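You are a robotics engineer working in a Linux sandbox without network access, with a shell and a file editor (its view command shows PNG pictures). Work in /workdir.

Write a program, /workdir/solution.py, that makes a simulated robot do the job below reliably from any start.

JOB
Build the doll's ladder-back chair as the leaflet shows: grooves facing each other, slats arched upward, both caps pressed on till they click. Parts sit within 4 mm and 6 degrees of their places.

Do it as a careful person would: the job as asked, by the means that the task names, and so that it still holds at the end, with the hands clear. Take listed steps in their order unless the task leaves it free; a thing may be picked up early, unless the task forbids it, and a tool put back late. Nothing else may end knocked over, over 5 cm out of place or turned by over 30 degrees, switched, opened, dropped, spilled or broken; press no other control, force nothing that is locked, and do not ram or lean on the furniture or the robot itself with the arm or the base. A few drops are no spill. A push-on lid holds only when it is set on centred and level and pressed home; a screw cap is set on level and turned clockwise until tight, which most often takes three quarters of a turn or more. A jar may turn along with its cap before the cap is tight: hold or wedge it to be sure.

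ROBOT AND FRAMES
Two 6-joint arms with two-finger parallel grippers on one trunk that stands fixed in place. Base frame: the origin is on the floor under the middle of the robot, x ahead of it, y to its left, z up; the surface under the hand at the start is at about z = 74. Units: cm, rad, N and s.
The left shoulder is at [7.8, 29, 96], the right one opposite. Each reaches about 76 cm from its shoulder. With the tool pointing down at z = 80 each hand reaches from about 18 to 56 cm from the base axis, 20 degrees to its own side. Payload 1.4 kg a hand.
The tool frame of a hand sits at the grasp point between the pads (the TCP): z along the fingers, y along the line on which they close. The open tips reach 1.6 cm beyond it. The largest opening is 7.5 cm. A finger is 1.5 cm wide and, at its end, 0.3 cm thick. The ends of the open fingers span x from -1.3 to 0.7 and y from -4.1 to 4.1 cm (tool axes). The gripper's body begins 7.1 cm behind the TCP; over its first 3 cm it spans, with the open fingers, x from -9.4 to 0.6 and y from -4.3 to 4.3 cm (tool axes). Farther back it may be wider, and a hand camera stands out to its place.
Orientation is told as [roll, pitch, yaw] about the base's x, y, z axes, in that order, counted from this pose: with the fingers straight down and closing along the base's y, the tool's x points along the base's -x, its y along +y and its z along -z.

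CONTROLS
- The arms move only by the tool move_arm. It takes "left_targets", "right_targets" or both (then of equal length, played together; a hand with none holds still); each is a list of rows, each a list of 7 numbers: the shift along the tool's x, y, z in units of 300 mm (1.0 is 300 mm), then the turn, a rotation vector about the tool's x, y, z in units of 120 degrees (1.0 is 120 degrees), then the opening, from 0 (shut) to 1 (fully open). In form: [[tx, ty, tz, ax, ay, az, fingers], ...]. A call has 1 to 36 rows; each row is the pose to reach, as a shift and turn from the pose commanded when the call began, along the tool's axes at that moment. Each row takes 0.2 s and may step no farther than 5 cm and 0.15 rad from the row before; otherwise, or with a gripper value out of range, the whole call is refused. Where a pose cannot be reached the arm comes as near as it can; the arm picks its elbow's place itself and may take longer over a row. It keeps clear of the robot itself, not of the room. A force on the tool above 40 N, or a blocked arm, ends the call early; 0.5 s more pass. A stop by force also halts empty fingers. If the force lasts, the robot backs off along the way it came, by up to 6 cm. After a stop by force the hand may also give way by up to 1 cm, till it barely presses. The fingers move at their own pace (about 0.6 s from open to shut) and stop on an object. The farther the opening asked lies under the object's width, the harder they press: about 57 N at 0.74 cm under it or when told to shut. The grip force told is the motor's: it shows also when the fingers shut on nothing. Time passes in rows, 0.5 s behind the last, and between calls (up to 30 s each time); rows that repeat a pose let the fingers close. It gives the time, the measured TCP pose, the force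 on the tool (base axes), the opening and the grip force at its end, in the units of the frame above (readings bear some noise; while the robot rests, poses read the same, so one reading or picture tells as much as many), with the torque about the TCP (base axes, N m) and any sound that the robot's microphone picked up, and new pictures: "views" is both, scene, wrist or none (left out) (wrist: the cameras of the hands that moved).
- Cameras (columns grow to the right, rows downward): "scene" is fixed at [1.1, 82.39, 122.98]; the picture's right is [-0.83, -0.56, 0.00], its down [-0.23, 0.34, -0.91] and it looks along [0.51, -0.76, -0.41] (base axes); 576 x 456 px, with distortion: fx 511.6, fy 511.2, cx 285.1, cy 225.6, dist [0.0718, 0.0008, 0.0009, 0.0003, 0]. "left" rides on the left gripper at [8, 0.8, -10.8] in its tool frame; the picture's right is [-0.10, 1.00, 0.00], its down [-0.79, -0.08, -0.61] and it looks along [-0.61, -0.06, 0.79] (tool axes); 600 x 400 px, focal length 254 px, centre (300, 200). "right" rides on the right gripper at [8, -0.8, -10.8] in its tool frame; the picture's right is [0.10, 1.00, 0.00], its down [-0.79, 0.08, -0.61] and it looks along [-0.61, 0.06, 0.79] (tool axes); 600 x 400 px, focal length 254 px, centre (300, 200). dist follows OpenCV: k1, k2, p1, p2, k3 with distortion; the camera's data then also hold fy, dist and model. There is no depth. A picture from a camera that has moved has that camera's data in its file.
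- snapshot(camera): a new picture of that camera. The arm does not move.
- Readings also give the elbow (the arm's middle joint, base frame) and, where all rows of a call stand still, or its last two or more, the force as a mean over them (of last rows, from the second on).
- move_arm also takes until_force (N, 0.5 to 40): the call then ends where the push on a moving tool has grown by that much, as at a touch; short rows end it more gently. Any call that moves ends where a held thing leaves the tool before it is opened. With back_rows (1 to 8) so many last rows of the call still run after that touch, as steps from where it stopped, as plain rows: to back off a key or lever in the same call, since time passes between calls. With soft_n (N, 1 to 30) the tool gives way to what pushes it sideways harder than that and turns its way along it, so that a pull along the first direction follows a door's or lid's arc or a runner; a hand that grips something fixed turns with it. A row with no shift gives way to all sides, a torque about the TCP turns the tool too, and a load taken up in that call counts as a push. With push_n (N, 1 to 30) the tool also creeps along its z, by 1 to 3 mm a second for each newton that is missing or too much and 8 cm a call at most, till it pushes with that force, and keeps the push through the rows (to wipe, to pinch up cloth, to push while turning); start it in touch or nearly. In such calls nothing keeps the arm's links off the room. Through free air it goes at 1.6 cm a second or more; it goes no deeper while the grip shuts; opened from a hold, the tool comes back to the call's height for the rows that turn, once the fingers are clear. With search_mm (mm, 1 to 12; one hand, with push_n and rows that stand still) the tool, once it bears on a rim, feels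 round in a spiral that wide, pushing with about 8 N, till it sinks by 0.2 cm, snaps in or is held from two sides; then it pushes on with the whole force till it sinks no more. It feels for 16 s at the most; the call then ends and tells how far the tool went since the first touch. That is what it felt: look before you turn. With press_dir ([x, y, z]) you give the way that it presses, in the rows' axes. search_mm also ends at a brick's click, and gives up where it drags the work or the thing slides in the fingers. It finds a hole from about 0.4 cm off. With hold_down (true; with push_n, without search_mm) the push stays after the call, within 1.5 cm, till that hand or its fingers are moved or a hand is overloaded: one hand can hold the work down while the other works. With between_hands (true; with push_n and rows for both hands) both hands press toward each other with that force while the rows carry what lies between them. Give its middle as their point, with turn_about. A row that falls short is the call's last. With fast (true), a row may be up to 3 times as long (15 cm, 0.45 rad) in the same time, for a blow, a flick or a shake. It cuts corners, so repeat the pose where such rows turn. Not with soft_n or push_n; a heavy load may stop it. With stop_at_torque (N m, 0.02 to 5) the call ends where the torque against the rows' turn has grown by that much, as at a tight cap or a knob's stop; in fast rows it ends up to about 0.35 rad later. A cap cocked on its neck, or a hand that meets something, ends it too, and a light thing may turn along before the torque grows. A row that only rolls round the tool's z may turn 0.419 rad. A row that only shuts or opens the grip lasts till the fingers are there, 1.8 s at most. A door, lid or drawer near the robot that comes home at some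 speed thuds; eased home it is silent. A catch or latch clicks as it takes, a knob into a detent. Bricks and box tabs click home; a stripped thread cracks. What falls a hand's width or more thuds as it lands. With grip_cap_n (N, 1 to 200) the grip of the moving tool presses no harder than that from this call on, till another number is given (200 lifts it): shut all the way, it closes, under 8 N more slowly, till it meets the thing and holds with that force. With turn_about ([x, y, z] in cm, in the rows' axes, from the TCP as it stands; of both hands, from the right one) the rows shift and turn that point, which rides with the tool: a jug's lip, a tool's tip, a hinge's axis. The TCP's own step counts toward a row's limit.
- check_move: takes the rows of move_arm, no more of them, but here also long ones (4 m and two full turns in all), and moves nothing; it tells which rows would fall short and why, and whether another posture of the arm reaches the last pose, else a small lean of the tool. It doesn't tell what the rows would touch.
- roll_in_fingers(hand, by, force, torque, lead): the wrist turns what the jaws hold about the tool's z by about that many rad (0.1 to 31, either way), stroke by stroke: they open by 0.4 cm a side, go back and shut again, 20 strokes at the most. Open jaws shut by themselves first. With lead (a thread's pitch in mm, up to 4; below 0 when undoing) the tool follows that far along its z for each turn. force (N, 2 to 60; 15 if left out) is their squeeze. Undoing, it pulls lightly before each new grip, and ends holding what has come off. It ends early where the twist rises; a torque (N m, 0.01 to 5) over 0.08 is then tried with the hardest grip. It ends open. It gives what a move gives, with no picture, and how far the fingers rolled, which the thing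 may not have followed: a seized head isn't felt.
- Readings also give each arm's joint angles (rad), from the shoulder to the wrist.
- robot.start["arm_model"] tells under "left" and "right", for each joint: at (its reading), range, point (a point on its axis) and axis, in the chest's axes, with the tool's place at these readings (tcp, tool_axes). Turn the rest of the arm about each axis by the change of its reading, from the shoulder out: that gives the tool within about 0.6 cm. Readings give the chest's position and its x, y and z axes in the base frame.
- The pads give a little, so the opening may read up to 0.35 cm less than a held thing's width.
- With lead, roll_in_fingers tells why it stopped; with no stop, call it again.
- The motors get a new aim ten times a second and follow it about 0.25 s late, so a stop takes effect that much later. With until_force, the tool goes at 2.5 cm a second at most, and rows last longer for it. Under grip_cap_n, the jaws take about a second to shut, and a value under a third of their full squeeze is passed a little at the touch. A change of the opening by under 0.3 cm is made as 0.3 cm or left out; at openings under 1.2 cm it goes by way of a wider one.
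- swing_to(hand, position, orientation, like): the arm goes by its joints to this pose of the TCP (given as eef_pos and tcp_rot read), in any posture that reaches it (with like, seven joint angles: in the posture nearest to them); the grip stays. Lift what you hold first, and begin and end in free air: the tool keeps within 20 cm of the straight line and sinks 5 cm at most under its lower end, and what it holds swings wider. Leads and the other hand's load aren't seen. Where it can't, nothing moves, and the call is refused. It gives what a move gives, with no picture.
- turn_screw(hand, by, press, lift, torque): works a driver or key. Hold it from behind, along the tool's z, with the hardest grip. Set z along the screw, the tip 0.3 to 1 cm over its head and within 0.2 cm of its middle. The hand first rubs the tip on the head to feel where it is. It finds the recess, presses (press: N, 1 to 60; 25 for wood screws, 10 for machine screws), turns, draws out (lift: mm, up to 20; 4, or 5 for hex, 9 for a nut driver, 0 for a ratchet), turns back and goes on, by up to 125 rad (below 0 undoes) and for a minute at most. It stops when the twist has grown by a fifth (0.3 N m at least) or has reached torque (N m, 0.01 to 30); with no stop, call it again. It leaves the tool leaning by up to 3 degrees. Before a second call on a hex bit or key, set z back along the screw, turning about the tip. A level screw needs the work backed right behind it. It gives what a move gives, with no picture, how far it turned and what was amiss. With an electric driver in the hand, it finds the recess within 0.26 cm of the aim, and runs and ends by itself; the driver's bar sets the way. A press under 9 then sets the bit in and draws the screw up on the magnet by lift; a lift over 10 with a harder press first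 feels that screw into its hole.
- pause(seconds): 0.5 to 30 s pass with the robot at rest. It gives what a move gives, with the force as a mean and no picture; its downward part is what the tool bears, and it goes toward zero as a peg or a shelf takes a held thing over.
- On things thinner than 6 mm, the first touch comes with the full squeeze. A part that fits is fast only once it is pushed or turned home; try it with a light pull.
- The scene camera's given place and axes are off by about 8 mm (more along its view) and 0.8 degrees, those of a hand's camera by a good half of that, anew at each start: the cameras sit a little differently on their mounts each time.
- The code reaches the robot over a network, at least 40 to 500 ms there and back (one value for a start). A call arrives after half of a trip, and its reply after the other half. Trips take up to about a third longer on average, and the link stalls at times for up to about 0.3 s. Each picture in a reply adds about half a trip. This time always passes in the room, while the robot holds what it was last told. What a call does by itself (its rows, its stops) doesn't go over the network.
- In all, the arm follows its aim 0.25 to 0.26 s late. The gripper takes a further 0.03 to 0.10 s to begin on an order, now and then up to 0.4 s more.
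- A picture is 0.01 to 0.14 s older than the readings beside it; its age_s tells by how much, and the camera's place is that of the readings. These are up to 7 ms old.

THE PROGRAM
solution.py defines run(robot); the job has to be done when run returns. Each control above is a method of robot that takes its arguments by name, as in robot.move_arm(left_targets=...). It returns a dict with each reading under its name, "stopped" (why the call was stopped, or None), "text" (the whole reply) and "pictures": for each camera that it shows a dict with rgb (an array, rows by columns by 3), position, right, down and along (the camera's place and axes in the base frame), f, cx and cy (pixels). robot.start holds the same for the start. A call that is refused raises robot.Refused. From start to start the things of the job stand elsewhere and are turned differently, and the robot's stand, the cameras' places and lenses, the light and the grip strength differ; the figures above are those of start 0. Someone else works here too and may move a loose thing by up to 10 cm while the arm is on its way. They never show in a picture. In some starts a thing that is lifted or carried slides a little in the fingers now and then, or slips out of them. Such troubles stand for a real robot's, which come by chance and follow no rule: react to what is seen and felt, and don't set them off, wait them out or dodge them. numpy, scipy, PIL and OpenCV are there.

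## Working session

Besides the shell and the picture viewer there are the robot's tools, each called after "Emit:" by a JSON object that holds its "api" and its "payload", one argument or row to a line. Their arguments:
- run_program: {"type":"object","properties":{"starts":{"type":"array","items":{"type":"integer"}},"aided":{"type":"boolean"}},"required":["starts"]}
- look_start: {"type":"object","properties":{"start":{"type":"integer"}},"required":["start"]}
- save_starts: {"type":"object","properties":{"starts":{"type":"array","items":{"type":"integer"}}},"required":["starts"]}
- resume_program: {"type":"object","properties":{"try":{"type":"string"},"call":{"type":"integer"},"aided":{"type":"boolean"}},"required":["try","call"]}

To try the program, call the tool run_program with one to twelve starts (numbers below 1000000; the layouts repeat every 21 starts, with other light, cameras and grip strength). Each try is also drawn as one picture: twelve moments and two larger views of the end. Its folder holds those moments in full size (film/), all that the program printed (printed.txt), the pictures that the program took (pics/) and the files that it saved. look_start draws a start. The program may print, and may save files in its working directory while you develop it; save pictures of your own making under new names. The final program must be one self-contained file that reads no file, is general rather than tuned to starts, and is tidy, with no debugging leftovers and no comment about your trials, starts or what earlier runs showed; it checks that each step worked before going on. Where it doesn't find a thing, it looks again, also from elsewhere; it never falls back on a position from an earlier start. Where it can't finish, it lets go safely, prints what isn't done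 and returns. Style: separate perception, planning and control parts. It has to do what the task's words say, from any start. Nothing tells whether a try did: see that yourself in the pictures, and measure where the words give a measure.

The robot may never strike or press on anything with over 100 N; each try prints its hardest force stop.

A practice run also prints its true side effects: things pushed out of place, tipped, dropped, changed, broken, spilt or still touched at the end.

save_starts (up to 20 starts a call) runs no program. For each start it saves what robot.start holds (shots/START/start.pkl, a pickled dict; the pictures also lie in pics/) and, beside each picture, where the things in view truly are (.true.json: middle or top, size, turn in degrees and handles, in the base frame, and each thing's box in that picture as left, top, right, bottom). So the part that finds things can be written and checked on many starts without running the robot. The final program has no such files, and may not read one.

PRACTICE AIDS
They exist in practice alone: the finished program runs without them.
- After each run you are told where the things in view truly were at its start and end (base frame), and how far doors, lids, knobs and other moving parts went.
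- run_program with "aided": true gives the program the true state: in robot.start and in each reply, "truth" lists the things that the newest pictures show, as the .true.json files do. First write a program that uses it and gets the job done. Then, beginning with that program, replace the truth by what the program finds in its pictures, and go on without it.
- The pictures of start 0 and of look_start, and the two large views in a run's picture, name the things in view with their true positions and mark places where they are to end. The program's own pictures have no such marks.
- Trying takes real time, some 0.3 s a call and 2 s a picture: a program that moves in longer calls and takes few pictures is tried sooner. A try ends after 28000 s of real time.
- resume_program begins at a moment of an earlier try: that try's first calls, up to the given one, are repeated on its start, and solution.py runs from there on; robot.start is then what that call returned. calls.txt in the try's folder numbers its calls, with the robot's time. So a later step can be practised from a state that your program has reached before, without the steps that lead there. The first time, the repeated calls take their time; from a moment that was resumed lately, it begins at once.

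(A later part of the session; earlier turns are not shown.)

```bash
cd /workdir; ls; ls src dev runs; wc -l src/*.py dev/*; cat src/p0_geometry.py src/p1_models.py
```

```text
__pycache__
dev
pics
runs
shots
solution.py
src
start0
tmp
dev:
ba.py
base.py
build.sh
c1.py
c2.py
c3.py
d1.py
d2.py
e1.py
e2.py
e3.py
e4.py
e5.py
k1.py
lag.py
lib.py
mont.py
plot.py
show.py
t1.py
t10.py
t11.py
t12.py
t2.py
t3.py
t4.py
t5.py
t6.py
t7.py
t8.py
t9.py
vis0.py
wrap.py
x_post.py
x_survey.py

runs:
003_start0
004_start0
004_start6
005_start0
006_start0
007_start0
008_start2
008_start3
009_start0

src:
p0_geometry.py
p1_models.py
p2_perception.py
p2b_scene.py
p3a_kin.py
p3b_planner.py
p4_control.py
p5_job.py
   114 src/p0_geometry.py
   222 src/p1_models.py
   350 src/p2_perception.py
   152 src/p2b_scene.py
    66 src/p3a_kin.py
   219 src/p3b_planner.py
   102 src/p4_control.py
   116 src/p5_job.py
    26 dev/ba.py
    89 dev/base.py
     5 dev/build.sh
    11 dev/c1.py
    18 dev/c2.py
    32 dev/c3.py
    20 dev/d1.py
    12 dev/d2.py
    38 dev/e1.py
    50 dev/e2.py
    66 dev/e3.py
    63 dev/e4.py
    58 dev/e5.py
    16 dev/k1.py
     7 dev/lag.py
    34 dev/lib.py
    17 dev/mont.py
    15 dev/plot.py
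    12 dev/show.py
    16 dev/t1.py
    25 dev/t10.py
    15 dev/t11.py
    18 dev/t12.py
     8 dev/t2.py
    20 dev/t3.py
    42 dev/t4.py
    16 dev/t5.py
    12 dev/t6.py
     9 dev/t7.py
    11 dev/t8.py
    21 dev/t9.py
   247 dev/vis0.py
    52 dev/wrap.py
    22 dev/x_post.py
     5 dev/x_survey.py
  2469 total
"""Builds the doll's ladder-back chair with two arms.

The parts of this file, in order: geometry, models, perception, planning,
control and the job itself. Lengths are in cm, forces in N, joint angles in
rad and all other angles in degrees. A pose is a 4 x 4 matrix.
"""
import itertools
from collections import namedtuple
from functools import cached_property

import cv2
import numpy as np
from scipy.spatial import ConvexHull
from scipy.spatial.distance import cdist
from scipy.spatial.transform import Rotation

SIDES = ('left', 'right')
TABLE_Z = 74.0


class Trouble(Exception):
    """A step did not work out; the message says how."""


def other_side(side):
    return SIDES[1 - SIDES.index(side)]


# =============================================================================
# Geometry
# =============================================================================

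FINGERS_DOWN = np.diag([-1.0, 1.0, -1.0, 1.0])
X, Y, Z = np.eye(3)


def pose(rotation, position):
    T = np.eye(4)
    T[:3, :3], T[:3, 3] = rotation, position
    return T


def shift(x=0.0, y=0.0, z=0.0):
    return pose(np.eye(3), (x, y, z))


def from_twist(twist):
    """The pose of a shift and a rotation vector (rad), given as six numbers."""
    return pose(cv2.Rodrigues(np.array(twist[3:], float))[0], twist[:3])


def to_twist(T):
    return np.r_[T[:3, 3], Rotation.from_matrix(T[:3, :3]).as_rotvec()]


def turn(axis, degrees):
    return pose(cv2.Rodrigues(unit(axis) * np.radians(degrees))[0], 0.0)


def about(point, T):
    """The motion T, carried out about a point instead of the origin."""
    return shift(*point) @ T @ shift(*-np.asarray(point))


def inverse(T):
    return pose(T[:3, :3].T, -T[:3, :3].T @ T[:3, 3])


def apply(T, points):
    return np.asarray(points) @ T[:3, :3].T + T[:3, 3]


def unit(vector):
    return np.asarray(vector, float) / np.linalg.norm(vector)


def heading(vector):
    return np.degrees(np.arctan2(vector[1], vector[0]))


def wrap(degrees):
    return (degrees + 180.0) % 360.0 - 180.0


def tilt(T):
    return np.degrees(np.arccos(np.clip(T[2, 2], -1.0, 1.0)))


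def gap(A, B):
    """Distance and angle between two poses."""
    twist = to_twist(inverse(A) @ B)
    return np.linalg.norm(twist[:3]), np.degrees(np.linalg.norm(twist[3:]))


def tool_pose(position, yaw, pitch):
    """Fingers down, then swung up by `pitch` toward the heading `yaw`."""
    return shift(*position) @ turn(Z, yaw) @ turn(Y, -pitch) @ FINGERS_DOWN


def corners(xs, ys, zs):
    return np.array(list(itertools.product(xs, ys, zs)), float)


def circle(radius, z, count):
    angles = np.arange(count) * 2 * np.pi / count
    return np.c_[radius * np.cos(angles), radius * np.sin(angles), np.full(count, z)]


def raised(T, height):
    return shift(z=height) @ T


def between(A, B, share):
    return A @ from_twist(share * to_twist(inverse(A) @ B))


# =============================================================================
# Models
# =============================================================================
# A part's origin is the middle of its underside. The chair's back is at +y,
# a post's groove faces its +x, and a slat's length lies along its x.

SEAT_Z = 8.5
SOCKET_X, SOCKET_Y = 4.17, 3.49
RECESS_X, RECESS_Y, RECESS_Z = 3.85, (-3.57, 2.15), 7.94
TENON, POST_TOP, PIN_TOP = 1.8, 14.87, 15.7
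SLAT_END, SLAT_HEIGHT = 3.64, 3.6
BALL_RADIUS, BALL_Z, COLLAR_RADIUS = 0.94, 1.55, 0.84
PAD_X, PAD_Y, PAD_TOP = 3.78, 2.78, 1.8
BOARD_TOP = 0.8


class Shape:
    """Convex solids, which hide and block, and the edges that a camera sees."""

    def __init__(self, spacing=0.15):
        self.spacing, self.solids, self.lines = spacing, [], []

    def solid(self, points):
        self.solids.append(np.array(points, float))

    def line(self, *points):
        self.lines += zip(points, points[1:])

    def ring(self, xs, ys, z):
        self.line(*[(xs[i], ys[j], z) for i, j in ((0, 0), (1, 0), (1, 1), (0, 1), (0, 0))])

    def uprights(self, xs, ys, zs):
        for x, y in itertools.product(xs, ys):
            self.line((x, y, zs[0]), (x, y, zs[1]))

    def box(self, xs, ys, zs, rings=(0, 1)):
        self.solid(corners(xs, ys, zs))
        self.uprights(xs, ys, zs)
        for end in rings:
            self.ring(xs, ys, zs[end])

    @cached_property
    def vertices(self):
        return np.vstack(self.solids)

    @cached_property
    def centre(self):
        return (self.vertices.min(0) + self.vertices.max(0)) / 2

    @cached_property
    def radius(self):
        return np.linalg.norm(self.vertices - self.centre, axis=1).max()

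    @cached_property
    def faces(self):
        """The planes of all solids, and the index at which each solid's begin."""
        planes = [np.unique(ConvexHull(solid).equations.round(5), axis=0) for solid in self.solids]
        return np.vstack(planes), np.cumsum([0] + [len(p) for p in planes[:-1]])

    @cached_property
    def skin(self):
        """Points spread over the surface, for distance checks."""
        lines = [(solid[a], solid[b]) for solid in self.solids for face in ConvexHull(solid).simplices
                 for a, b in itertools.combinations(face, 2)]
        points = np.vstack([self.vertices, sample_lines(lines, 0.7)[0]])
        return points[np.unique(np.floor(points / (4 * self.spacing)), axis=0, return_index=True)[1]]

    @cached_property
    def edges(self):
        return sample_lines(self.lines, self.spacing)

    def outline(self, eye):
        """Points on the edges, the step to the next point, and each point's edge."""
        return self.edges

    def distance(self, points):
        planes, starts = self.faces
        return np.maximum.reduceat(points @ planes[:, :3].T + planes[:, 3], starts, axis=1).min(1)

    def hides(self, eye, points, grow):
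        """Which of the points are hidden from the eye, with the solids grown a little."""
        planes, starts = self.faces
        rate = (points - eye) @ planes[:, :3].T + 1e-12
        hit = (grow - planes[:, :3] @ eye - planes[:, 3]) / rate
        enter = np.maximum.reduceat(np.where(rate < 0, hit, -np.inf), starts, axis=1)
        leave = np.minimum.reduceat(np.where(rate > 0, hit, np.inf), starts, axis=1)
        return ((enter < leave) & (enter > 0) & (enter < 1)).any(1)


def sample_lines(lines, spacing):
    lines = np.array(lines, float)
    spans = lines[:, 1] - lines[:, 0]
    counts = np.maximum(1, np.round(np.linalg.norm(spans, axis=1) / spacing)).astype(int)
    edge = np.repeat(np.arange(len(lines)), counts)
    along = np.concatenate([(np.arange(count) + 0.5) / count for count in counts])
    return lines[edge, 0] + along[:, None] * spans[edge], (spans / counts[:, None])[edge], edge


class CapShape(Shape):
    """A ball on a collar; its outline depends on where it is seen from."""

    def __init__(self):
        super().__init__(0.1)
        self.solid(np.vstack([circle(COLLAR_RADIUS, z, 12) for z in (0, 0.95)]))
        ball = np.vstack([circle(np.cos(a), np.sin(a), 8) for a in np.radians([-70, -35, 0, 35, 70])])
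        self.solid(ball * BALL_RADIUS + BALL_Z * Z)

    def outline(self, eye):
        toward = eye - BALL_Z * Z
        sine = min(BALL_RADIUS / np.linalg.norm(toward), 1.0)
        across = unit(np.cross(toward, Z) + 1e-9 * X)
        axes = np.array([across, np.cross(unit(toward), across), unit(toward)])
        ball = BALL_RADIUS * circle(np.sqrt(1 - sine ** 2), sine, 40) @ axes + BALL_Z * Z
        lines = [pair for loop in (ball, circle(COLLAR_RADIUS, 0, 40)) for pair in zip(loop, np.roll(loop, 1, 0))]
        lines += [(foot, foot + 0.95 * Z) for foot in (across * COLLAR_RADIUS, -across * COLLAR_RADIUS)]
        points, steps, edge = sample_lines(lines, self.spacing)
        return points, steps, np.where(edge < 80, edge // 5, edge)


def frame_shape():
    shape = Shape()
    wide, deep, under = 5.0, 4.37, 7.26
    shape.ring((-wide, wide), (-deep, deep), SEAT_Z)
    for z in (SEAT_Z, RECESS_Z):
        shape.ring((-RECESS_X, RECESS_X), RECESS_Y, z)
    shape.line((-wide, 2.62, under), (-wide, -deep, under), (wide, -deep, under), (wide, 2.62, under))
    shape.line((-3.41, deep, under), (3.41, deep, under))
    shape.solid(corners((-wide, wide), (-deep, deep), (under, RECESS_Z)))
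    for m, inner in zip((-1, 1), RECESS_Y):
        shape.solid(corners((-wide, wide), (inner, m * deep), (under, SEAT_Z)))
        shape.solid(corners((m * RECESS_X, m * wide), (-deep, deep), (under, SEAT_Z)))
        shape.ring((m * SOCKET_X - 0.53, m * SOCKET_X + 0.53), (SOCKET_Y - 0.53, SOCKET_Y + 0.53), SEAT_Z)
        shape.uprights([m * wide], (-deep, deep), (under, SEAT_Z))
        shape.box((m * 3.41, m * wide), (2.62, deep), (0, under), rings=[0])
        shape.box((m * 3.81, m * 4.9), (-4.31, -3.12), (0, under), rings=[0])
        shape.solid(corners((m * 4.09, m * 4.51), (-3.12, 2.62), (2.64, 3.29)))
        for x, z in itertools.product((m * 4.09, m * 4.51), (2.64, 3.29)):
            shape.line((x, -3.12, z), (x, 2.62, z))
    for x, ys, zs in ((4.09, (-0.33, 0.1), (2.77, 3.17)), (3.81, (-3.92, -3.45), (4.05, 4.7))):
        shape.solid(corners((-x, x), ys, zs))
        for y, z in itertools.product(ys, zs):
            shape.line((-x, y, z), (x, y, z))
    return shape


def post_shape(half=0.74, tenon=0.49, slot=0.26, floor=0.31, foot=3.87, TENON=TENON, POST_TOP=POST_TOP):
    shape = Shape()
    square = (-half, half)
    shape.box((-tenon, tenon), (-tenon, tenon), (0, TENON), rings=[0])
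    shape.ring(square, square, TENON)
    shape.uprights(square, square, (TENON, POST_TOP))
    shape.line((-half, half, POST_TOP), (-half, -half, POST_TOP))
    shape.line((half, slot, foot), (half, -slot, foot))
    shape.solid(corners((-half, floor), square, (TENON, POST_TOP)))
    shape.solid(corners(square, square, (TENON, foot)))
    shape.solid(np.vstack([circle(0.25, z, 8) for z in (POST_TOP, PIN_TOP)]))
    for m in (-1, 1):
        shape.line(*[(x, m * y, POST_TOP) for x, y in ((-half, half), (half, half), (half, slot), (floor, slot))])
        shape.line((half, m * slot, foot), (half, m * slot, POST_TOP))
        shape.solid(corners(square, (m * slot, m * half), (TENON, POST_TOP)))
    return shape


def slat_shape(outer=3.84, inner=3.43, thick=0.2, low=0.9, high=2.08, rise0=1.17, rise1=1.27):
    shape = Shape()
    faces = (-thick, thick)
    for m in (-1, 1):
        shape.solid(corners((m * inner, m * outer), faces, (0, SLAT_HEIGHT)))
        shape.uprights([m * outer], faces, (0, SLAT_HEIGHT))
        for z, band in ((0, low), (SLAT_HEIGHT, high)):
            shape.ring((m * inner, m * outer), faces, z)
            shape.uprights([m * inner], faces, (z, band))
    xs = np.linspace(-inner, inner, 13)
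    arch = 0.5 + 0.5 * np.cos(np.pi * xs / inner)
    curves = [np.c_[xs, np.full(13, y), z + rise * arch] for y in faces for z, rise in ((low, rise0), (high, rise1))]
    for curve in curves:
        shape.line(*curve)
    for k in range(12):
        shape.solid(np.vstack([curve[k:k + 2] + [-0.03 * X, 0.03 * X] for curve in curves]))
    return shape


def pad_shape():
    shape = Shape()
    shape.box((-PAD_X, PAD_X), (-PAD_Y, PAD_Y), (0, 0.55))
    shape.box((-3.71, 3.71), (-2.72, 2.72), (0.55, 1.67), rings=[1])
    return shape


def board_shape(holder, racks):
    shape = Shape(0.3)
    shape.solid(corners((-12, 12), (-12.5, 12.5), (0, BOARD_TOP)))
    shape.ring((-12, 12), (-12.5, 12.5), BOARD_TOP)
    for (x, y), long, wide, top in [(holder, 1.27, 1.27, 2.58)] + [(rack, 4.39, 0.73, 1.58) for rack in racks]:
        shape.box((x - long, x + long), (y - wide, y + wide), (BOARD_TOP, top))
    return shape


def finger_shape(m):
    """The finger on the side m of the tool's y, with its pad at y = 0."""
    shape = Shape()
    front = np.array([(0.62, 0.26, 1.6), (0.72, 0.41, 0.3), (0.72, 0.67, -1.18), (0.75, 2.19, -4.84)]) * (1, m, 1)
    back = np.array([(0.6, 0, 1.6), (-0.57, 0, 1.58), (-2.59, 0, -1.11), (-3.83, 0, -3.14)])
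    shape.line(*front[::-1], *back)
    shape.solid(np.vstack([front[:3], front[:3] * (1, 0, 1), back[:3], back[:3] + 0.26 * m * Y]))
    shape.solid(np.vstack([front[2:], front[2:] * (1, 0, 1), back[2:], back[2:] + 0.5 * m * Y,
                           corners((-7.0, 0.7), (0, 2.5 * m), [-7.0]), [(0.7, 2.5 * m, -5.8)]]))
    return shape


def palm_shape(camera):
    """The gripper's body with the wrist, the camera and its stalk."""
    shape = Shape(0.3)
    shape.solid(corners((-9.4, 0.6), (-4.3, 4.3), (-10.2, -7.0)))
    shape.solid(corners((-7.0, 0.7), (-3.5, 3.5), (-7.0, -6.0)))
    shape.solid(np.vstack([circle(4.0, z, 8) for z in (-21, -10)]) - 4.4 * X)
    lens = apply(camera, corners((-1.2, 1.2), (-1.2, 1.2), (-2.2, 0.6)))
    shape.solid(lens)
    shape.solid(np.vstack([corners(*[(c - 0.6, c + 0.6) for c in end]) for end in ((-1.5, 0, -13), lens.mean(0))]))
    return shape
```

```bash
cd /workdir; cat src/p2_perception.py
```

```text
# =============================================================================
# Perception
# =============================================================================

def spread(x=0.0, y=0.0, z=0.0, roll=0.0, pitch=0.0, yaw=0.0):
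    """Standard deviations of a pose."""
    return np.r_[x, y, z, np.radians([roll, pitch, yaw])] + 1e-4


def loose(distance, angle):
    return spread(distance, distance, distance, angle, angle, angle)


def flat(distance, angle):
    return spread(distance, distance, yaw=angle)


def read_pose(reply, side):
    rotation = Rotation.from_euler('xyz', reply[side + '_tcp_rot']).as_matrix()
    return pose(rotation, reply[side + '_eef_pos']) @ FINGERS_DOWN


class Node:
    """A pose that rides on another node's, perhaps with a shape."""

    def __init__(self, kind, parent=None, T=np.eye(4), shape=None):
        self.kind, self.parent, self.T, self.shape = kind, parent, T, shape
        self.slot = None        # its six rows in the scene's covariance
        self.known = False      # whether its pose is believed at present
        self.match = 0.0        # the share of its outline that the last look confirmed

    @property
    def world(self):
        return self.T if self.parent is None else self.parent.world @ self.T

    @property
    def position(self):
        return self.world[:3, 3]

    @property
    def centre(self):
        return apply(self.world, self.shape.centre)

    @property
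    def lineage(self):
        return [self] + (self.parent.lineage if self.parent else [])

    def seen_from(self, other):
        return inverse(other.world) @ self.world


class Hand:
    """A gripper: its pose as read, a steady and a drifting error on that, and its camera."""

    def __init__(self, start, side):
        picture = start['pictures'][side]
        axes = np.array([picture['right'], picture['down'], picture['along']]).T
        self.read = Node('reading', None, read_pose(start, side))
        self.bias = Node('bias', self.read)
        self.tcp = Node('tool', self.bias)
        mount = from_twist(to_twist(inverse(self.read.T) @ pose(axes, picture['position'])))
        self.camera = Node('camera', self.tcp, mount)
        self.fingers = [Node('finger', self.tcp, shape=finger_shape(m)) for m in (-1, 1)]
        self.palm = Node('palm', self.tcp, shape=palm_shape(mount))
        self.open_to(start[side + '_width'])

    def open_to(self, width):
        self.width = width
        for m, finger in zip((-1, 1), self.fingers):
            finger.T = shift(y=m * width / 2)


class View:
    """One picture of a hand's camera."""

    DIRECTIONS = 12

    def __init__(self, picture, camera):
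        self.image = np.asarray(picture['rgb'], np.float32)
        self.camera, self.focal = camera, picture['f']
        self.middle = np.array([picture['cx'], picture['cy']]) - 0.5
        self.size = np.array(self.image.shape[1::-1])

    def project(self, points):
        """Pixels of the points, and which of them lie in the picture."""
        local = apply(inverse(self.camera.world), points)
        pixels = local[..., :2] / np.maximum(local[..., 2:], 0.1) * self.focal + self.middle
        return pixels, (local[..., 2] > 2) & ((pixels > 3) & (pixels < self.size - 4)).all(-1)

    def index(self, pixels):
        whole = np.clip(pixels + 0.5, 0, self.size - 1).astype(int)
        return whole[..., 1], whole[..., 0]

    @cached_property
    def tints(self):
        """Maps in which the wooden parts, the boards and the pad stand out, whatever the light."""
        red, green, blue = np.log(cv2.GaussianBlur(self.image, (0, 0), 1.0) + 4).transpose(2, 0, 1)
        return {'wood': (red - green) / 0.2, 'board': (green - red) / 0.12, 'pad': (blue - green) / 0.18}

    @cached_property
    def edge_distance(self):
        """For each direction, how far each pixel is from an edge that runs that way."""
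        image = cv2.GaussianBlur(np.log(self.image + 25), (0, 0), 0.8)
        slopes = [cv2.Sobel(image, -1, *order) / 8 for order in ((1, 0), (0, 1))]
        channel = (slopes[0] ** 2 + slopes[1] ** 2).argmax(2)[..., None]
        gx, gy = [np.take_along_axis(slope, channel, 2)[..., 0] for slope in slopes]
        edges = cv2.Canny((gx * 1e4).astype(np.int16), (gy * 1e4).astype(np.int16), 170, 340, L2gradient=True) > 0
        angle = np.arctan2(gy, gx)
        masks = [edges & (np.abs(np.sin(angle - k * np.pi / self.DIRECTIONS)) < 0.33) for k in range(self.DIRECTIONS)]
        return np.array([cv2.distanceTransform((~mask).astype(np.uint8), cv2.DIST_L2, 3) for mask in masks])

    def edges_across(self, pixels, normals, reach):
        """Offsets and strengths of the edges met along each normal."""
        steps = np.arange(-reach - 1, reach + 1.01, 0.5)
        lanes = []
        for aside in (-1, 0, 1):
            starts = pixels + aside * normals[:, ::-1] * (1, -1)
            grid = (starts[:, None] + steps[:, None] * normals[:, None]).astype(np.float32)
            lanes.append(cv2.remap(self.image, grid, None, cv2.INTER_CUBIC, borderMode=cv2.BORDER_REPLICATE))
        profile = sum(lanes) / 3
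        slope = np.linalg.norm(profile[:, 2:] - profile[:, :-2], axis=2)
        askew = np.linalg.norm(lanes[2] - lanes[0], axis=2)[:, 2:-2] / 2
        before, here, after = slope[:, :-2], slope[:, 1:-1], slope[:, 2:]
        offsets = steps[2:-2] + 0.25 * np.clip((after - before) / np.maximum(2 * here - before - after, 1e-6), -1, 1)
        contrast = (here / (np.linalg.norm(profile[:, 2:-2], axis=2) + 30)) ** 2
        is_edge = (here > before) & (here >= after) & (askew < 0.55 * here)
        return offsets, np.where(is_edge, contrast / (contrast + 0.08 ** 2), 0)


class Trace:
    """The visible part of a thing's outline, where it is expected in a view."""

    def __init__(self, view, thing, blockers):
        self.view, self.thing = view, thing
        world, eye = thing.world, view.camera.position
        local, steps, edge = thing.shape.outline(apply(inverse(world), eye))
        points = apply(world, local)
        pixels, shown = view.project(points)
        along = view.project(apply(world, local + steps))[0] - pixels
        length = np.linalg.norm(along, axis=1)
        keep = np.flatnonzero(shown & (length > 0.05))
        keep = keep[~hidden(eye, points[keep], blockers)]
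        self.points, self.pixels, self.edge = points[keep], pixels[keep], edge[keep]
        self.normals = along[keep, ::-1] * (-1, 1) / length[keep, None]
        self.weights = np.minimum(length[keep] / 2, 1)
        angles = np.arctan2(self.normals[:, 1], self.normals[:, 0])
        self.directions = np.round(angles / np.pi * View.DIRECTIONS).astype(int) % View.DIRECTIONS

    def jacobian(self, toward, size):
        """How far the pixels move along `toward` for a change in each pose of the scene."""
        camera = self.view.camera.world
        local = apply(inverse(camera), self.points)
        toward = np.broadcast_to(toward, self.pixels.shape)
        pull = np.c_[toward, -(toward * local[:, :2]).sum(1) / local[:, 2]] * self.view.focal / local[:, 2:]
        pull = pull @ camera[:3, :3].T
        J = np.zeros((len(pull), size))
        for sign, nodes in ((1, self.thing.lineage), (-1, self.view.camera.lineage)):
            for node in nodes:
                if node.slot is not None:
                    W = node.world
                    J[:, node.slot] += sign * np.c_[pull @ W[:3, :3], np.cross(self.points - W[:3, 3], pull) @ W[:3, :3]]
        return J

    def confirmed(self):
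        """How much of the outline has an edge of the picture on it."""
        if not len(self.pixels):
            return 0.0
        offsets, strengths = self.view.edges_across(self.pixels, self.normals, 2)
        return nearest_edges(offsets, strengths, 0.0, 0.7)[1] @ self.weights


def hidden(eye, points, blockers):
    result = np.zeros(len(points), bool)
    rays = points - eye
    rays /= np.linalg.norm(rays, axis=1, keepdims=True)
    for node in blockers:
        near = np.linalg.norm(np.cross(rays, node.centre - eye), axis=1) < node.shape.radius + 0.3
        near = np.flatnonzero(near & ~result)
        if len(near):
            to_local = inverse(node.world)
            grow = 0.15 if node.kind in ('finger', 'palm') else -0.02
            result[near] = node.shape.hides(apply(to_local, eye), apply(to_local, points[near]), grow)
    return result


def nearest_edges(offsets, strengths, expected, blur):
    """The offset of the edge near each expected one, and how sure it is that there is one."""
    votes = strengths * np.exp(-0.5 * ((offsets - np.reshape(expected, (-1, 1))) / blur) ** 2)
    total = votes.sum(1)
    return (votes * offsets).sum(1) / (total + 1e-9), total / (total + 0.15)


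class Tracker:
    """A Kalman filter over the poses of hands, cameras and things, fed by edges in pictures."""

    DRIFT = loose(0.45, 1.0)
    GOOD_MATCH = 0.33
    ENOUGH_OUTLINE = 12.0

    def __init__(self, start):
        self.nodes, self.things = [], []
        self.covariance = np.zeros((0, 0))
        self.random = np.random.default_rng(0)
        self.hands = {side: Hand(start, side) for side in SIDES}
        self.views = {side: View(start['pictures'][side], self.hands[side].camera) for side in SIDES}
        for hand in self.hands.values():
            self.add(hand.bias, loose(0.4, 2.5))
            self.add(hand.tcp, self.DRIFT)
            self.add(hand.camera, loose(0.35, 0.3))

    def add(self, node, doubt):
        node.slot = slice(6 * len(self.nodes), 6 * len(self.nodes) + 6)
        self.nodes.append(node)
        self.covariance = np.pad(self.covariance, (0, 6))
        self.loosen(node, doubt)
        return node

    def put(self, node, parent, T, doubt, frame=None):
        """Gives a node a new pose and forgets what was known of the old one."""
        node.parent, node.T, node.known = parent, T, True
        self.covariance[node.slot, :] = self.covariance[:, node.slot] = 0
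        self.loosen(node, doubt, frame)

    def loosen(self, node, doubt, frame=None):
        """Allows that a node has moved, along and about the axes of `frame` (its own if none)."""
        F = np.eye(4) if frame is None else inverse(node.world) @ frame
        A = np.kron(np.eye(2), F[:3, :3])
        A[:3, 3:] = np.cross(F[:3, 3], F[:3, :3].T).T
        self.covariance[node.slot, node.slot] += A * doubt ** 2 @ A.T

    def save(self):
        return self.covariance.copy(), [(node.parent, node.T, node.known) for node in self.nodes]

    def restore(self, saved):
        self.covariance = saved[0].copy()
        for node, state in zip(self.nodes, saved[1]):
            node.parent, node.T, node.known = state

    def follow(self, reply, moved):
        """Takes in the readings after a hand has moved; older pictures no longer hold."""
        self.views = {}
        for side, hand in self.hands.items():
            now = read_pose(reply, side)
            distance, angle = gap(hand.read.T, now)
            kept = np.exp(-(0.2 * (side == moved) + distance + angle / 3) / 40)
            hand.read.T, hand.tcp.T = now, from_twist(kept * to_twist(hand.tcp.T))
            self.covariance[hand.tcp.slot, :] *= kept
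            self.covariance[:, hand.tcp.slot] *= kept
            self.loosen(hand.tcp, self.DRIFT * np.sqrt(1 - kept ** 2))
            hand.open_to(reply[side + '_width'])

    def see(self, side, picture):
        self.views[side] = View(picture, self.hands[side].camera)

    def blockers(self):
        grippers = [node for hand in self.hands.values() for node in hand.fingers + [hand.palm]]
        return grippers + [thing for thing in self.things if thing.known]

    def traces(self, views, things, blockers=None):
        blockers = self.blockers() if blockers is None else blockers
        traces = [Trace(view, thing, blockers) for view in views for thing in things]
        return [trace for trace in traces if len(trace.points)]

    def match(self, views, thing):
        """The share of a thing's outline that the views confirm; None if too little of it shows."""
        traces = self.traces(views, [thing])
        length = sum(trace.weights.sum() for trace in traces)
        return sum(trace.confirmed() for trace in traces) / length if length > self.ENOUGH_OUTLINE else None

    def _root(self):
        values, vectors = np.linalg.eigh(self.covariance)
        return vectors * np.sqrt(np.maximum(values, 0))

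    def _nudge(self, change):
        for node in self.nodes:
            node.T = node.T @ from_twist(change[node.slot])

    def _search(self, traces, root):
        """Tries many likely changes and returns the one that lays the outlines best on edges."""
        weights = np.concatenate([trace.weights for trace in traces])
        chosen = np.sort(self.random.choice(len(weights), 260, p=weights / weights.sum()))
        moves = np.stack([np.vstack([t.jacobian(axis, len(root)) for t in traces])[chosen] @ root for axis in np.eye(2)], 1)
        _, sizes, modes = np.linalg.svd(moves.reshape(-1, len(root)) / np.sqrt(len(chosen)), full_matrices=False)
        modes, sizes = modes[sizes > 0.6], sizes[sizes > 0.6]
        if not len(sizes):
            return np.zeros(len(root))
        moves = (moves @ modes.T).reshape(-1, len(sizes)).T
        pixels = np.vstack([trace.pixels for trace in traces])[chosen]
        directions = np.concatenate([trace.directions for trace in traces])[chosen]
        views = list(dict.fromkeys(trace.view for trace in traces))
        which = np.concatenate([np.full(len(t.points), views.index(t.view)) for t in traces])[chosen]
        maps = np.array([view.edge_distance for view in views])
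        trials = self.random.normal(size=(3000, len(sizes))) * self.random.uniform(0.3, 1.3, (3000, 1))
        for blur in np.geomspace(np.clip(sizes[0] / 2, 1.5, 6), 1.2, 8 if sizes[0] > 3 else 4):
            rows, columns = views[0].index(pixels + (trials @ moves).reshape(len(trials), -1, 2))
            scores = (1 / (1 + (maps[which, directions, rows, columns] / blur) ** 2)).mean(1)
            best = trials[np.argsort(0.003 * (trials ** 2).sum(1) - scores)[:80]]
            scatter = self.random.normal(size=(12 * len(best), len(sizes))) / np.hypot(2 * sizes / blur, 2)
            trials = np.vstack([best, np.repeat(best, 12, 0) + scatter])
        return best[0] @ modes

    def fit(self, views, things, blockers=None):
        """Updates all poses from the outlines of these things in these views."""
        traces, root = self.traces(views, things, blockers), self._root()
        if sum(trace.weights.sum() for trace in traces) < self.ENOUGH_OUTLINE:
            return
        change = self._search(traces, root)
        self._nudge(root @ change)
        information = prior = np.eye(len(root))
        for blur in (1.6, 1.0, 0.7):
            traces = self.traces(views, things, blockers)
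            if not traces:
                break
            J = np.vstack([trace.jacobian(trace.normals, len(root)) for trace in traces]) @ root
            found = [t.view.edges_across(t.pixels, t.normals, np.ceil(3 * blur)) for t in traces]
            offsets, strengths = (np.vstack(part) for part in zip(*found))
            # Errors along one edge are alike, so a long edge counts for less than its length.
            weights = np.concatenate([t.weights / (1 + np.bincount(t.edge, t.weights)[t.edge] / 15) for t in traces])
            step = np.zeros(len(root))
            for _ in range(6):
                misses, sure = nearest_edges(offsets, strengths, J @ step, blur)
                weighted = J.T * (weights * sure / (1.3 * blur) ** 2)
                information = prior + weighted @ J
                step = np.linalg.solve(information, weighted @ misses - change)
            change += step
            self._nudge(root @ step)
        self.covariance = root @ np.linalg.solve(information, root.T)

    def track(self, things):
        """Fits the things in the current views and returns those that are not where they should be."""
        views, before = list(self.views.values()), self.save()
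        things, astray = list(things), []
        while things:
            self.fit(views, things)
            for thing in things:
                thing.match = self.match(views, thing)
            poor = [thing for thing in things if thing.match is not None and thing.match < self.GOOD_MATCH]
            if not poor:
                break
            self.restore(before)
            astray += poor
            things = [thing for thing in things if thing not in poor]
        return astray

    def calibrate(self):
        """Finds how each camera sits on its hand, from the fingers in its picture."""
        for side, view in self.views.items():
            self.fit([view], self.hands[side].fingers, blockers=[])
```

```bash
cd /workdir; cat src/p2b_scene.py src/p3a_kin.py
```

```text
def border_probes(long, wide, z, margin, count):
    """Pairs of points just inside and just outside a level rectangle."""
    pairs = []
    for m, along in itertools.product((-1, 1), np.linspace(-0.7, 0.7, count)):
        pairs.append([(m * (long + out), along * wide, z) for out in (-margin, margin)])
        pairs.append([(along * long, m * (wide + out), z) for out in (-margin, margin)])
    return np.array(pairs)


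class Pattern:
    """One way in which a kind of thing can rest, and how its tint then stands out.

    `probes` are pairs of points inside and outside it, tried at each of `yaws`;
    `rests` are the poses that look alike to the probes.
    """

    def __init__(self, tint, probes, yaws, step, rests, doubt):
        self.tint, self.probes, self.yaws, self.step = tint, probes, yaws, step
        self.rests, self.doubt = rests, doubt


def turned(step, rest=np.eye(4), span=360):
    return [turn(Z, yaw) @ rest for yaw in range(0, span, step)]


CAP_ON_SIDE = shift(-1.25, 0, 0.84) @ turn(Y, 86)
PATTERNS = {
    'board': [Pattern('board', border_probes(12.25, 12.25, BOARD_TOP, 1.6, 5), range(0, 90, 6), 1.2, turned(90), flat(1, 4))],
    'frame': [Pattern('wood', border_probes(4.7, 4.7, SEAT_Z, 1.4, 4), range(0, 90, 15), 1.0, turned(30), flat(1.6, 9))],
    'pad': [Pattern('pad', border_probes(PAD_X, PAD_Y, 1.3, 1.0, 3), range(0, 180, 15), 0.8, turned(45, span=180), flat(0.7, 12))],
    'cap': [Pattern('wood', np.stack([circle(0.3, 1.2, 10), circle(2.0, 1.2, 10)], 1), [0], 0.4,
                    [np.eye(4)] + turned(45, CAP_ON_SIDE), flat(0.5, 15))],
}


class Scene(Tracker):
    """The things of the job: where they are, and how to find them when they are not known."""

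    SURE_MATCH = 0.48

    def __init__(self, start):
        super().__init__(start)
        post, slat, cap = post_shape(), slat_shape(), CapShape()
        racks = [(-5, y) for y in (-7, 0, 7)]
        self.frame, self.pad = self._new('frame', frame_shape()), self._new('pad', pad_shape())
        self.posts = [self._new('post', post) for _ in range(2)]
        self.slats = [self._new('slat', slat) for _ in racks]
        self.caps = [self._new('cap', cap) for _ in range(2)]
        self.boards = [self._new('board', board_shape((6, 6), racks)), self._new('board', board_shape((-6, 6), []))]
        self.holders = {part: (board, shift(x, 6, BOARD_TOP) @ turn(Z, -90))
                        for part, board, x in zip(self.posts, self.boards, (6, -6))}
        self.holders.update({part: (self.boards[0], shift(*rack, BOARD_TOP)) for part, rack in zip(self.slats, racks)})

    def _new(self, kind, shape):
        self.things.append(self.add(Node(kind, shape=shape), spread()))
        return self.things[-1]

    def known(self):
        return [thing for thing in self.things if thing.known]

    def family(self, head):
        """A thing and all that rides on it."""
        return [thing for thing in self.things if head in thing.lineage]

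    def forget(self, head):
        for thing in self.family(head):
            thing.known = False

    def ground(self, points):
        """The height of the table or board under each point."""
        height = np.full(np.shape(points)[:-1], TABLE_Z)
        for board in self.boards:
            if board.known:
                over = (np.abs(apply(inverse(board.world), points)[..., :2]) < (12, 12.5)).all(-1)
                height = np.where(over, TABLE_Z + BOARD_TOP, height)
        return height

    def _unexplained(self, view):
        """The pixels that show neither a hand nor a thing that is known."""
        mask = np.zeros(view.image.shape[:2], np.uint8)
        to_camera = inverse(view.camera.world)
        for node in self.blockers():
            for solid in node.shape.solids if node.kind != 'board' else ():
                points = apply(node.world, solid)
                if apply(to_camera, points)[:, 2].min() > 1:
                    cv2.fillConvexPoly(mask, cv2.convexHull(view.project(points)[0].round().astype(np.int32)), 1)
        return cv2.dilate(mask, np.ones((5, 5))) == 0

    def _sightings(self, view, pattern, near):
        """The places at which a pattern stands out in a view, each with how clearly."""
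        spots = corners(np.arange(20, 66, pattern.step), np.arange(-62, 62, pattern.step), [0])
        if near is not None:
            spots = spots[np.linalg.norm(spots[:, :2] - near[0][:2], axis=1) < near[1]]
        spots[:, 2] = self.ground(spots)
        tint = np.where(self._unexplained(view), view.tints[pattern.tint], np.nan)
        scores = []
        for yaw in pattern.yaws:
            pixels, shown = view.project(spots[:, None, None] + apply(turn(Z, yaw), pattern.probes))
            values = np.where(shown, tint[view.index(pixels)], np.nan)
            contrast = np.clip(values[..., 0] - values[..., 1], -1, 1)
            scores.append(np.nansum(contrast, 1) / np.maximum(np.isfinite(contrast).sum(1), 0.7 * len(pattern.probes)))
        scores, sightings = np.array(scores), []
        while scores.size and scores.max() > 0.3 and len(sightings) < 3:
            k, best = np.unravel_index(scores.argmax(), scores.shape)
            close = np.linalg.norm(spots - spots[best], axis=1) < np.abs(pattern.probes[..., :2]).max()
            middle = spots[close & (scores[k] > 0.95 * scores[k, best])].mean(0)
            sightings.append((scores[k, best], shift(*middle[:2], self.ground(middle)) @ turn(Z, pattern.yaws[k])))
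            scores[:, close] = 0
        return sightings

    def _suppose(self, thing, T, doubt, frame):
        """Fits a thing from a supposed pose and tells how well the views then bear it out."""
        self.put(thing, None, T, doubt, frame)
        for part, (board, place) in self.holders.items():
            if board is thing:
                self.put(part, board, place, spread(0.04, 0.04, 0.03, 1 if part.kind == 'slat' else 0.3, 0.3, 0.7))
        family, views = self.family(thing), list(self.views.values())
        for member in family:
            member.known = True
        for view in sorted(views, key=lambda view: np.linalg.norm(view.camera.position - T[:3, 3])):
            self.fit([view], family)
        matches = [self.match([view], member) for view in views for member in family]
        matches = [match for match in matches if match is not None]
        return (np.mean(matches) + min(matches)) / 2 if matches else 0.0

    def _best_rest(self, thing, T, pattern):
        """Tries each way of resting at a place. Gives the best one's match, its place and the scene's state."""
        before, outcomes = self.save(), []
        for rest in pattern.rests:
            outcomes.append((self._suppose(thing, T @ rest, pattern.doubt, T), thing.world @ inverse(rest), self.save()))
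            self.restore(before)
        self.last = (self.last[0], sorted(o[0] for o in outcomes)[::-1][:4])  #DEV
        return max(outcomes, key=lambda outcome: outcome[0])

    def find(self, thing, near=None):
        """Looks for a thing in the current views, anywhere or within (point, distance)."""
        self.forget(thing)
        sightings = [(score, T, pattern) for pattern in PATTERNS[thing.kind] for view in self.views.values()
                     for score, T in self._sightings(view, pattern, near)]
        if thing.kind == 'board':
            sightings = [sighting for sighting in sightings if sighting[1][2, 3] == TABLE_Z]
        for score, T, pattern in sorted(sightings, key=lambda sighting: -sighting[0])[:4]:
            self.last = (score, None)  #DEV
            best = self._best_rest(thing, T, pattern)
            if best[0] > self.GOOD_MATCH / 2:
                best = max(best, self._best_rest(thing, best[1], pattern), key=lambda outcome: outcome[0])
            if best[0] > self.SURE_MATCH:
                self.restore(best[2])
                return True
        return False


# =============================================================================
# Planning
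# =============================================================================

class Kinematics:
    """One arm: a swivel, three parallel hinges, a wrist hinge and a roll."""

    AXES = (Z, Y, Y, Y, X, Z)
    STIFFNESS = 100 * np.array([80.0, 80.0, 80.0, 10.0, 10.0, 10.0])    # N cm per rad

    def __init__(self, start, side):
        model, joints = start['arm_model'][side], [0, 1, 3, 4, 5, 6]
        chest = pose(np.array(start['chest axes']).T, start['chest position'])
        points = apply(chest, np.array(model['point'])[joints])
        axes = np.array(model['axis'])[joints] @ chest[:3, :3].T
        tool = chest @ from_twist(to_twist(pose(np.array(model['tool_axes']).T, model['tcp'])))
        wrist = points[5] + axes[5] * (axes[5] @ (points[4] - points[5]))
        self.base = np.r_[points[0, :2], points[1, 2]]
        chain = np.array([self.base, points[1], points[2], points[3], wrist])
        self.lengths = np.linalg.norm(np.diff(chain, axis=0), axis=1)
        out, upper, fore, drop = self.lengths
        self.links = [shift(*self.base), shift(x=out), shift(z=upper), shift(z=fore), shift(z=-drop), shift()]
        self.tool = FINGERS_DOWN @ shift(*-apply(inverse(tool), wrist))
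        q = self.joints(tool)
        signs = np.sign([F[:3, :3] @ own @ given for F, own, given in zip(self.frames(q), self.AXES, axes)])
        spans = np.array(model['range'])[joints] - np.array(model['at'])[joints, None]
        self.low, self.high = np.sort(q[:, None] + signs[:, None] * spans).T

    def frames(self, q):
        steps = (link @ from_twist(np.r_[0, 0, 0, axis * angle]) for link, axis, angle in zip(self.links, self.AXES, q))
        return list(itertools.accumulate(steps, np.matmul))

    def tcp(self, q):
        return self.frames(q)[-1] @ self.tool

    def joints(self, tcp):
        """Joint angles for a pose; the arm is straight where it is too far off."""
        out, upper, fore, drop = self.lengths
        wrist = shift(*-self.base) @ tcp @ inverse(self.tool)
        swivel = heading(wrist[:3, 3])
        W = turn(Z, -swivel) @ wrist
        pitch = np.arctan2(W[0, 2], W[2, 2])
        hinge, roll = -np.arcsin(np.clip(W[1, 2], -1, 1)), np.arctan2(W[1, 0], W[1, 1])
        x, z = W[0, 3] + drop * np.sin(pitch) - out, W[2, 3] + drop * np.cos(pitch)
        elbow = np.arccos(np.clip((x * x + z * z - upper ** 2 - fore ** 2) / (2 * upper * fore), -1, 1))
        shoulder = np.arctan2(x, z) - np.arctan2(fore * np.sin(elbow), upper + fore * np.cos(elbow))
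        return np.array([np.radians(swivel), shoulder, elbow, pitch - shoulder - elbow, hinge, roll])

    def slack(self, tcp):
        """How far (rad) the pose lies inside the joints' ranges."""
        q = self.joints(tcp)
        return min((q - self.low).min(), (self.high - q).min(), q[2] - 0.35, 1.25 - abs(q[4]))

    def within_range(self, q):
        return np.clip(q, np.maximum(self.low + 0.06, [-9, -9, 0.4, -9, -9, -9]), self.high - 0.06)

    def give(self, q, force, point):
        """How far the joints' aims must lead for the hand to push with a force at a point."""
        torques = [np.cross(point - F[:3, 3], force) @ F[:3, :3] @ axis for F, axis in zip(self.frames(q), self.AXES)]
        return np.array(torques) / self.STIFFNESS

    def outward(self, point):
        """The heading from the shoulder to a point."""
        return heading(np.asarray(point)[:2] - self.base[:2])
```

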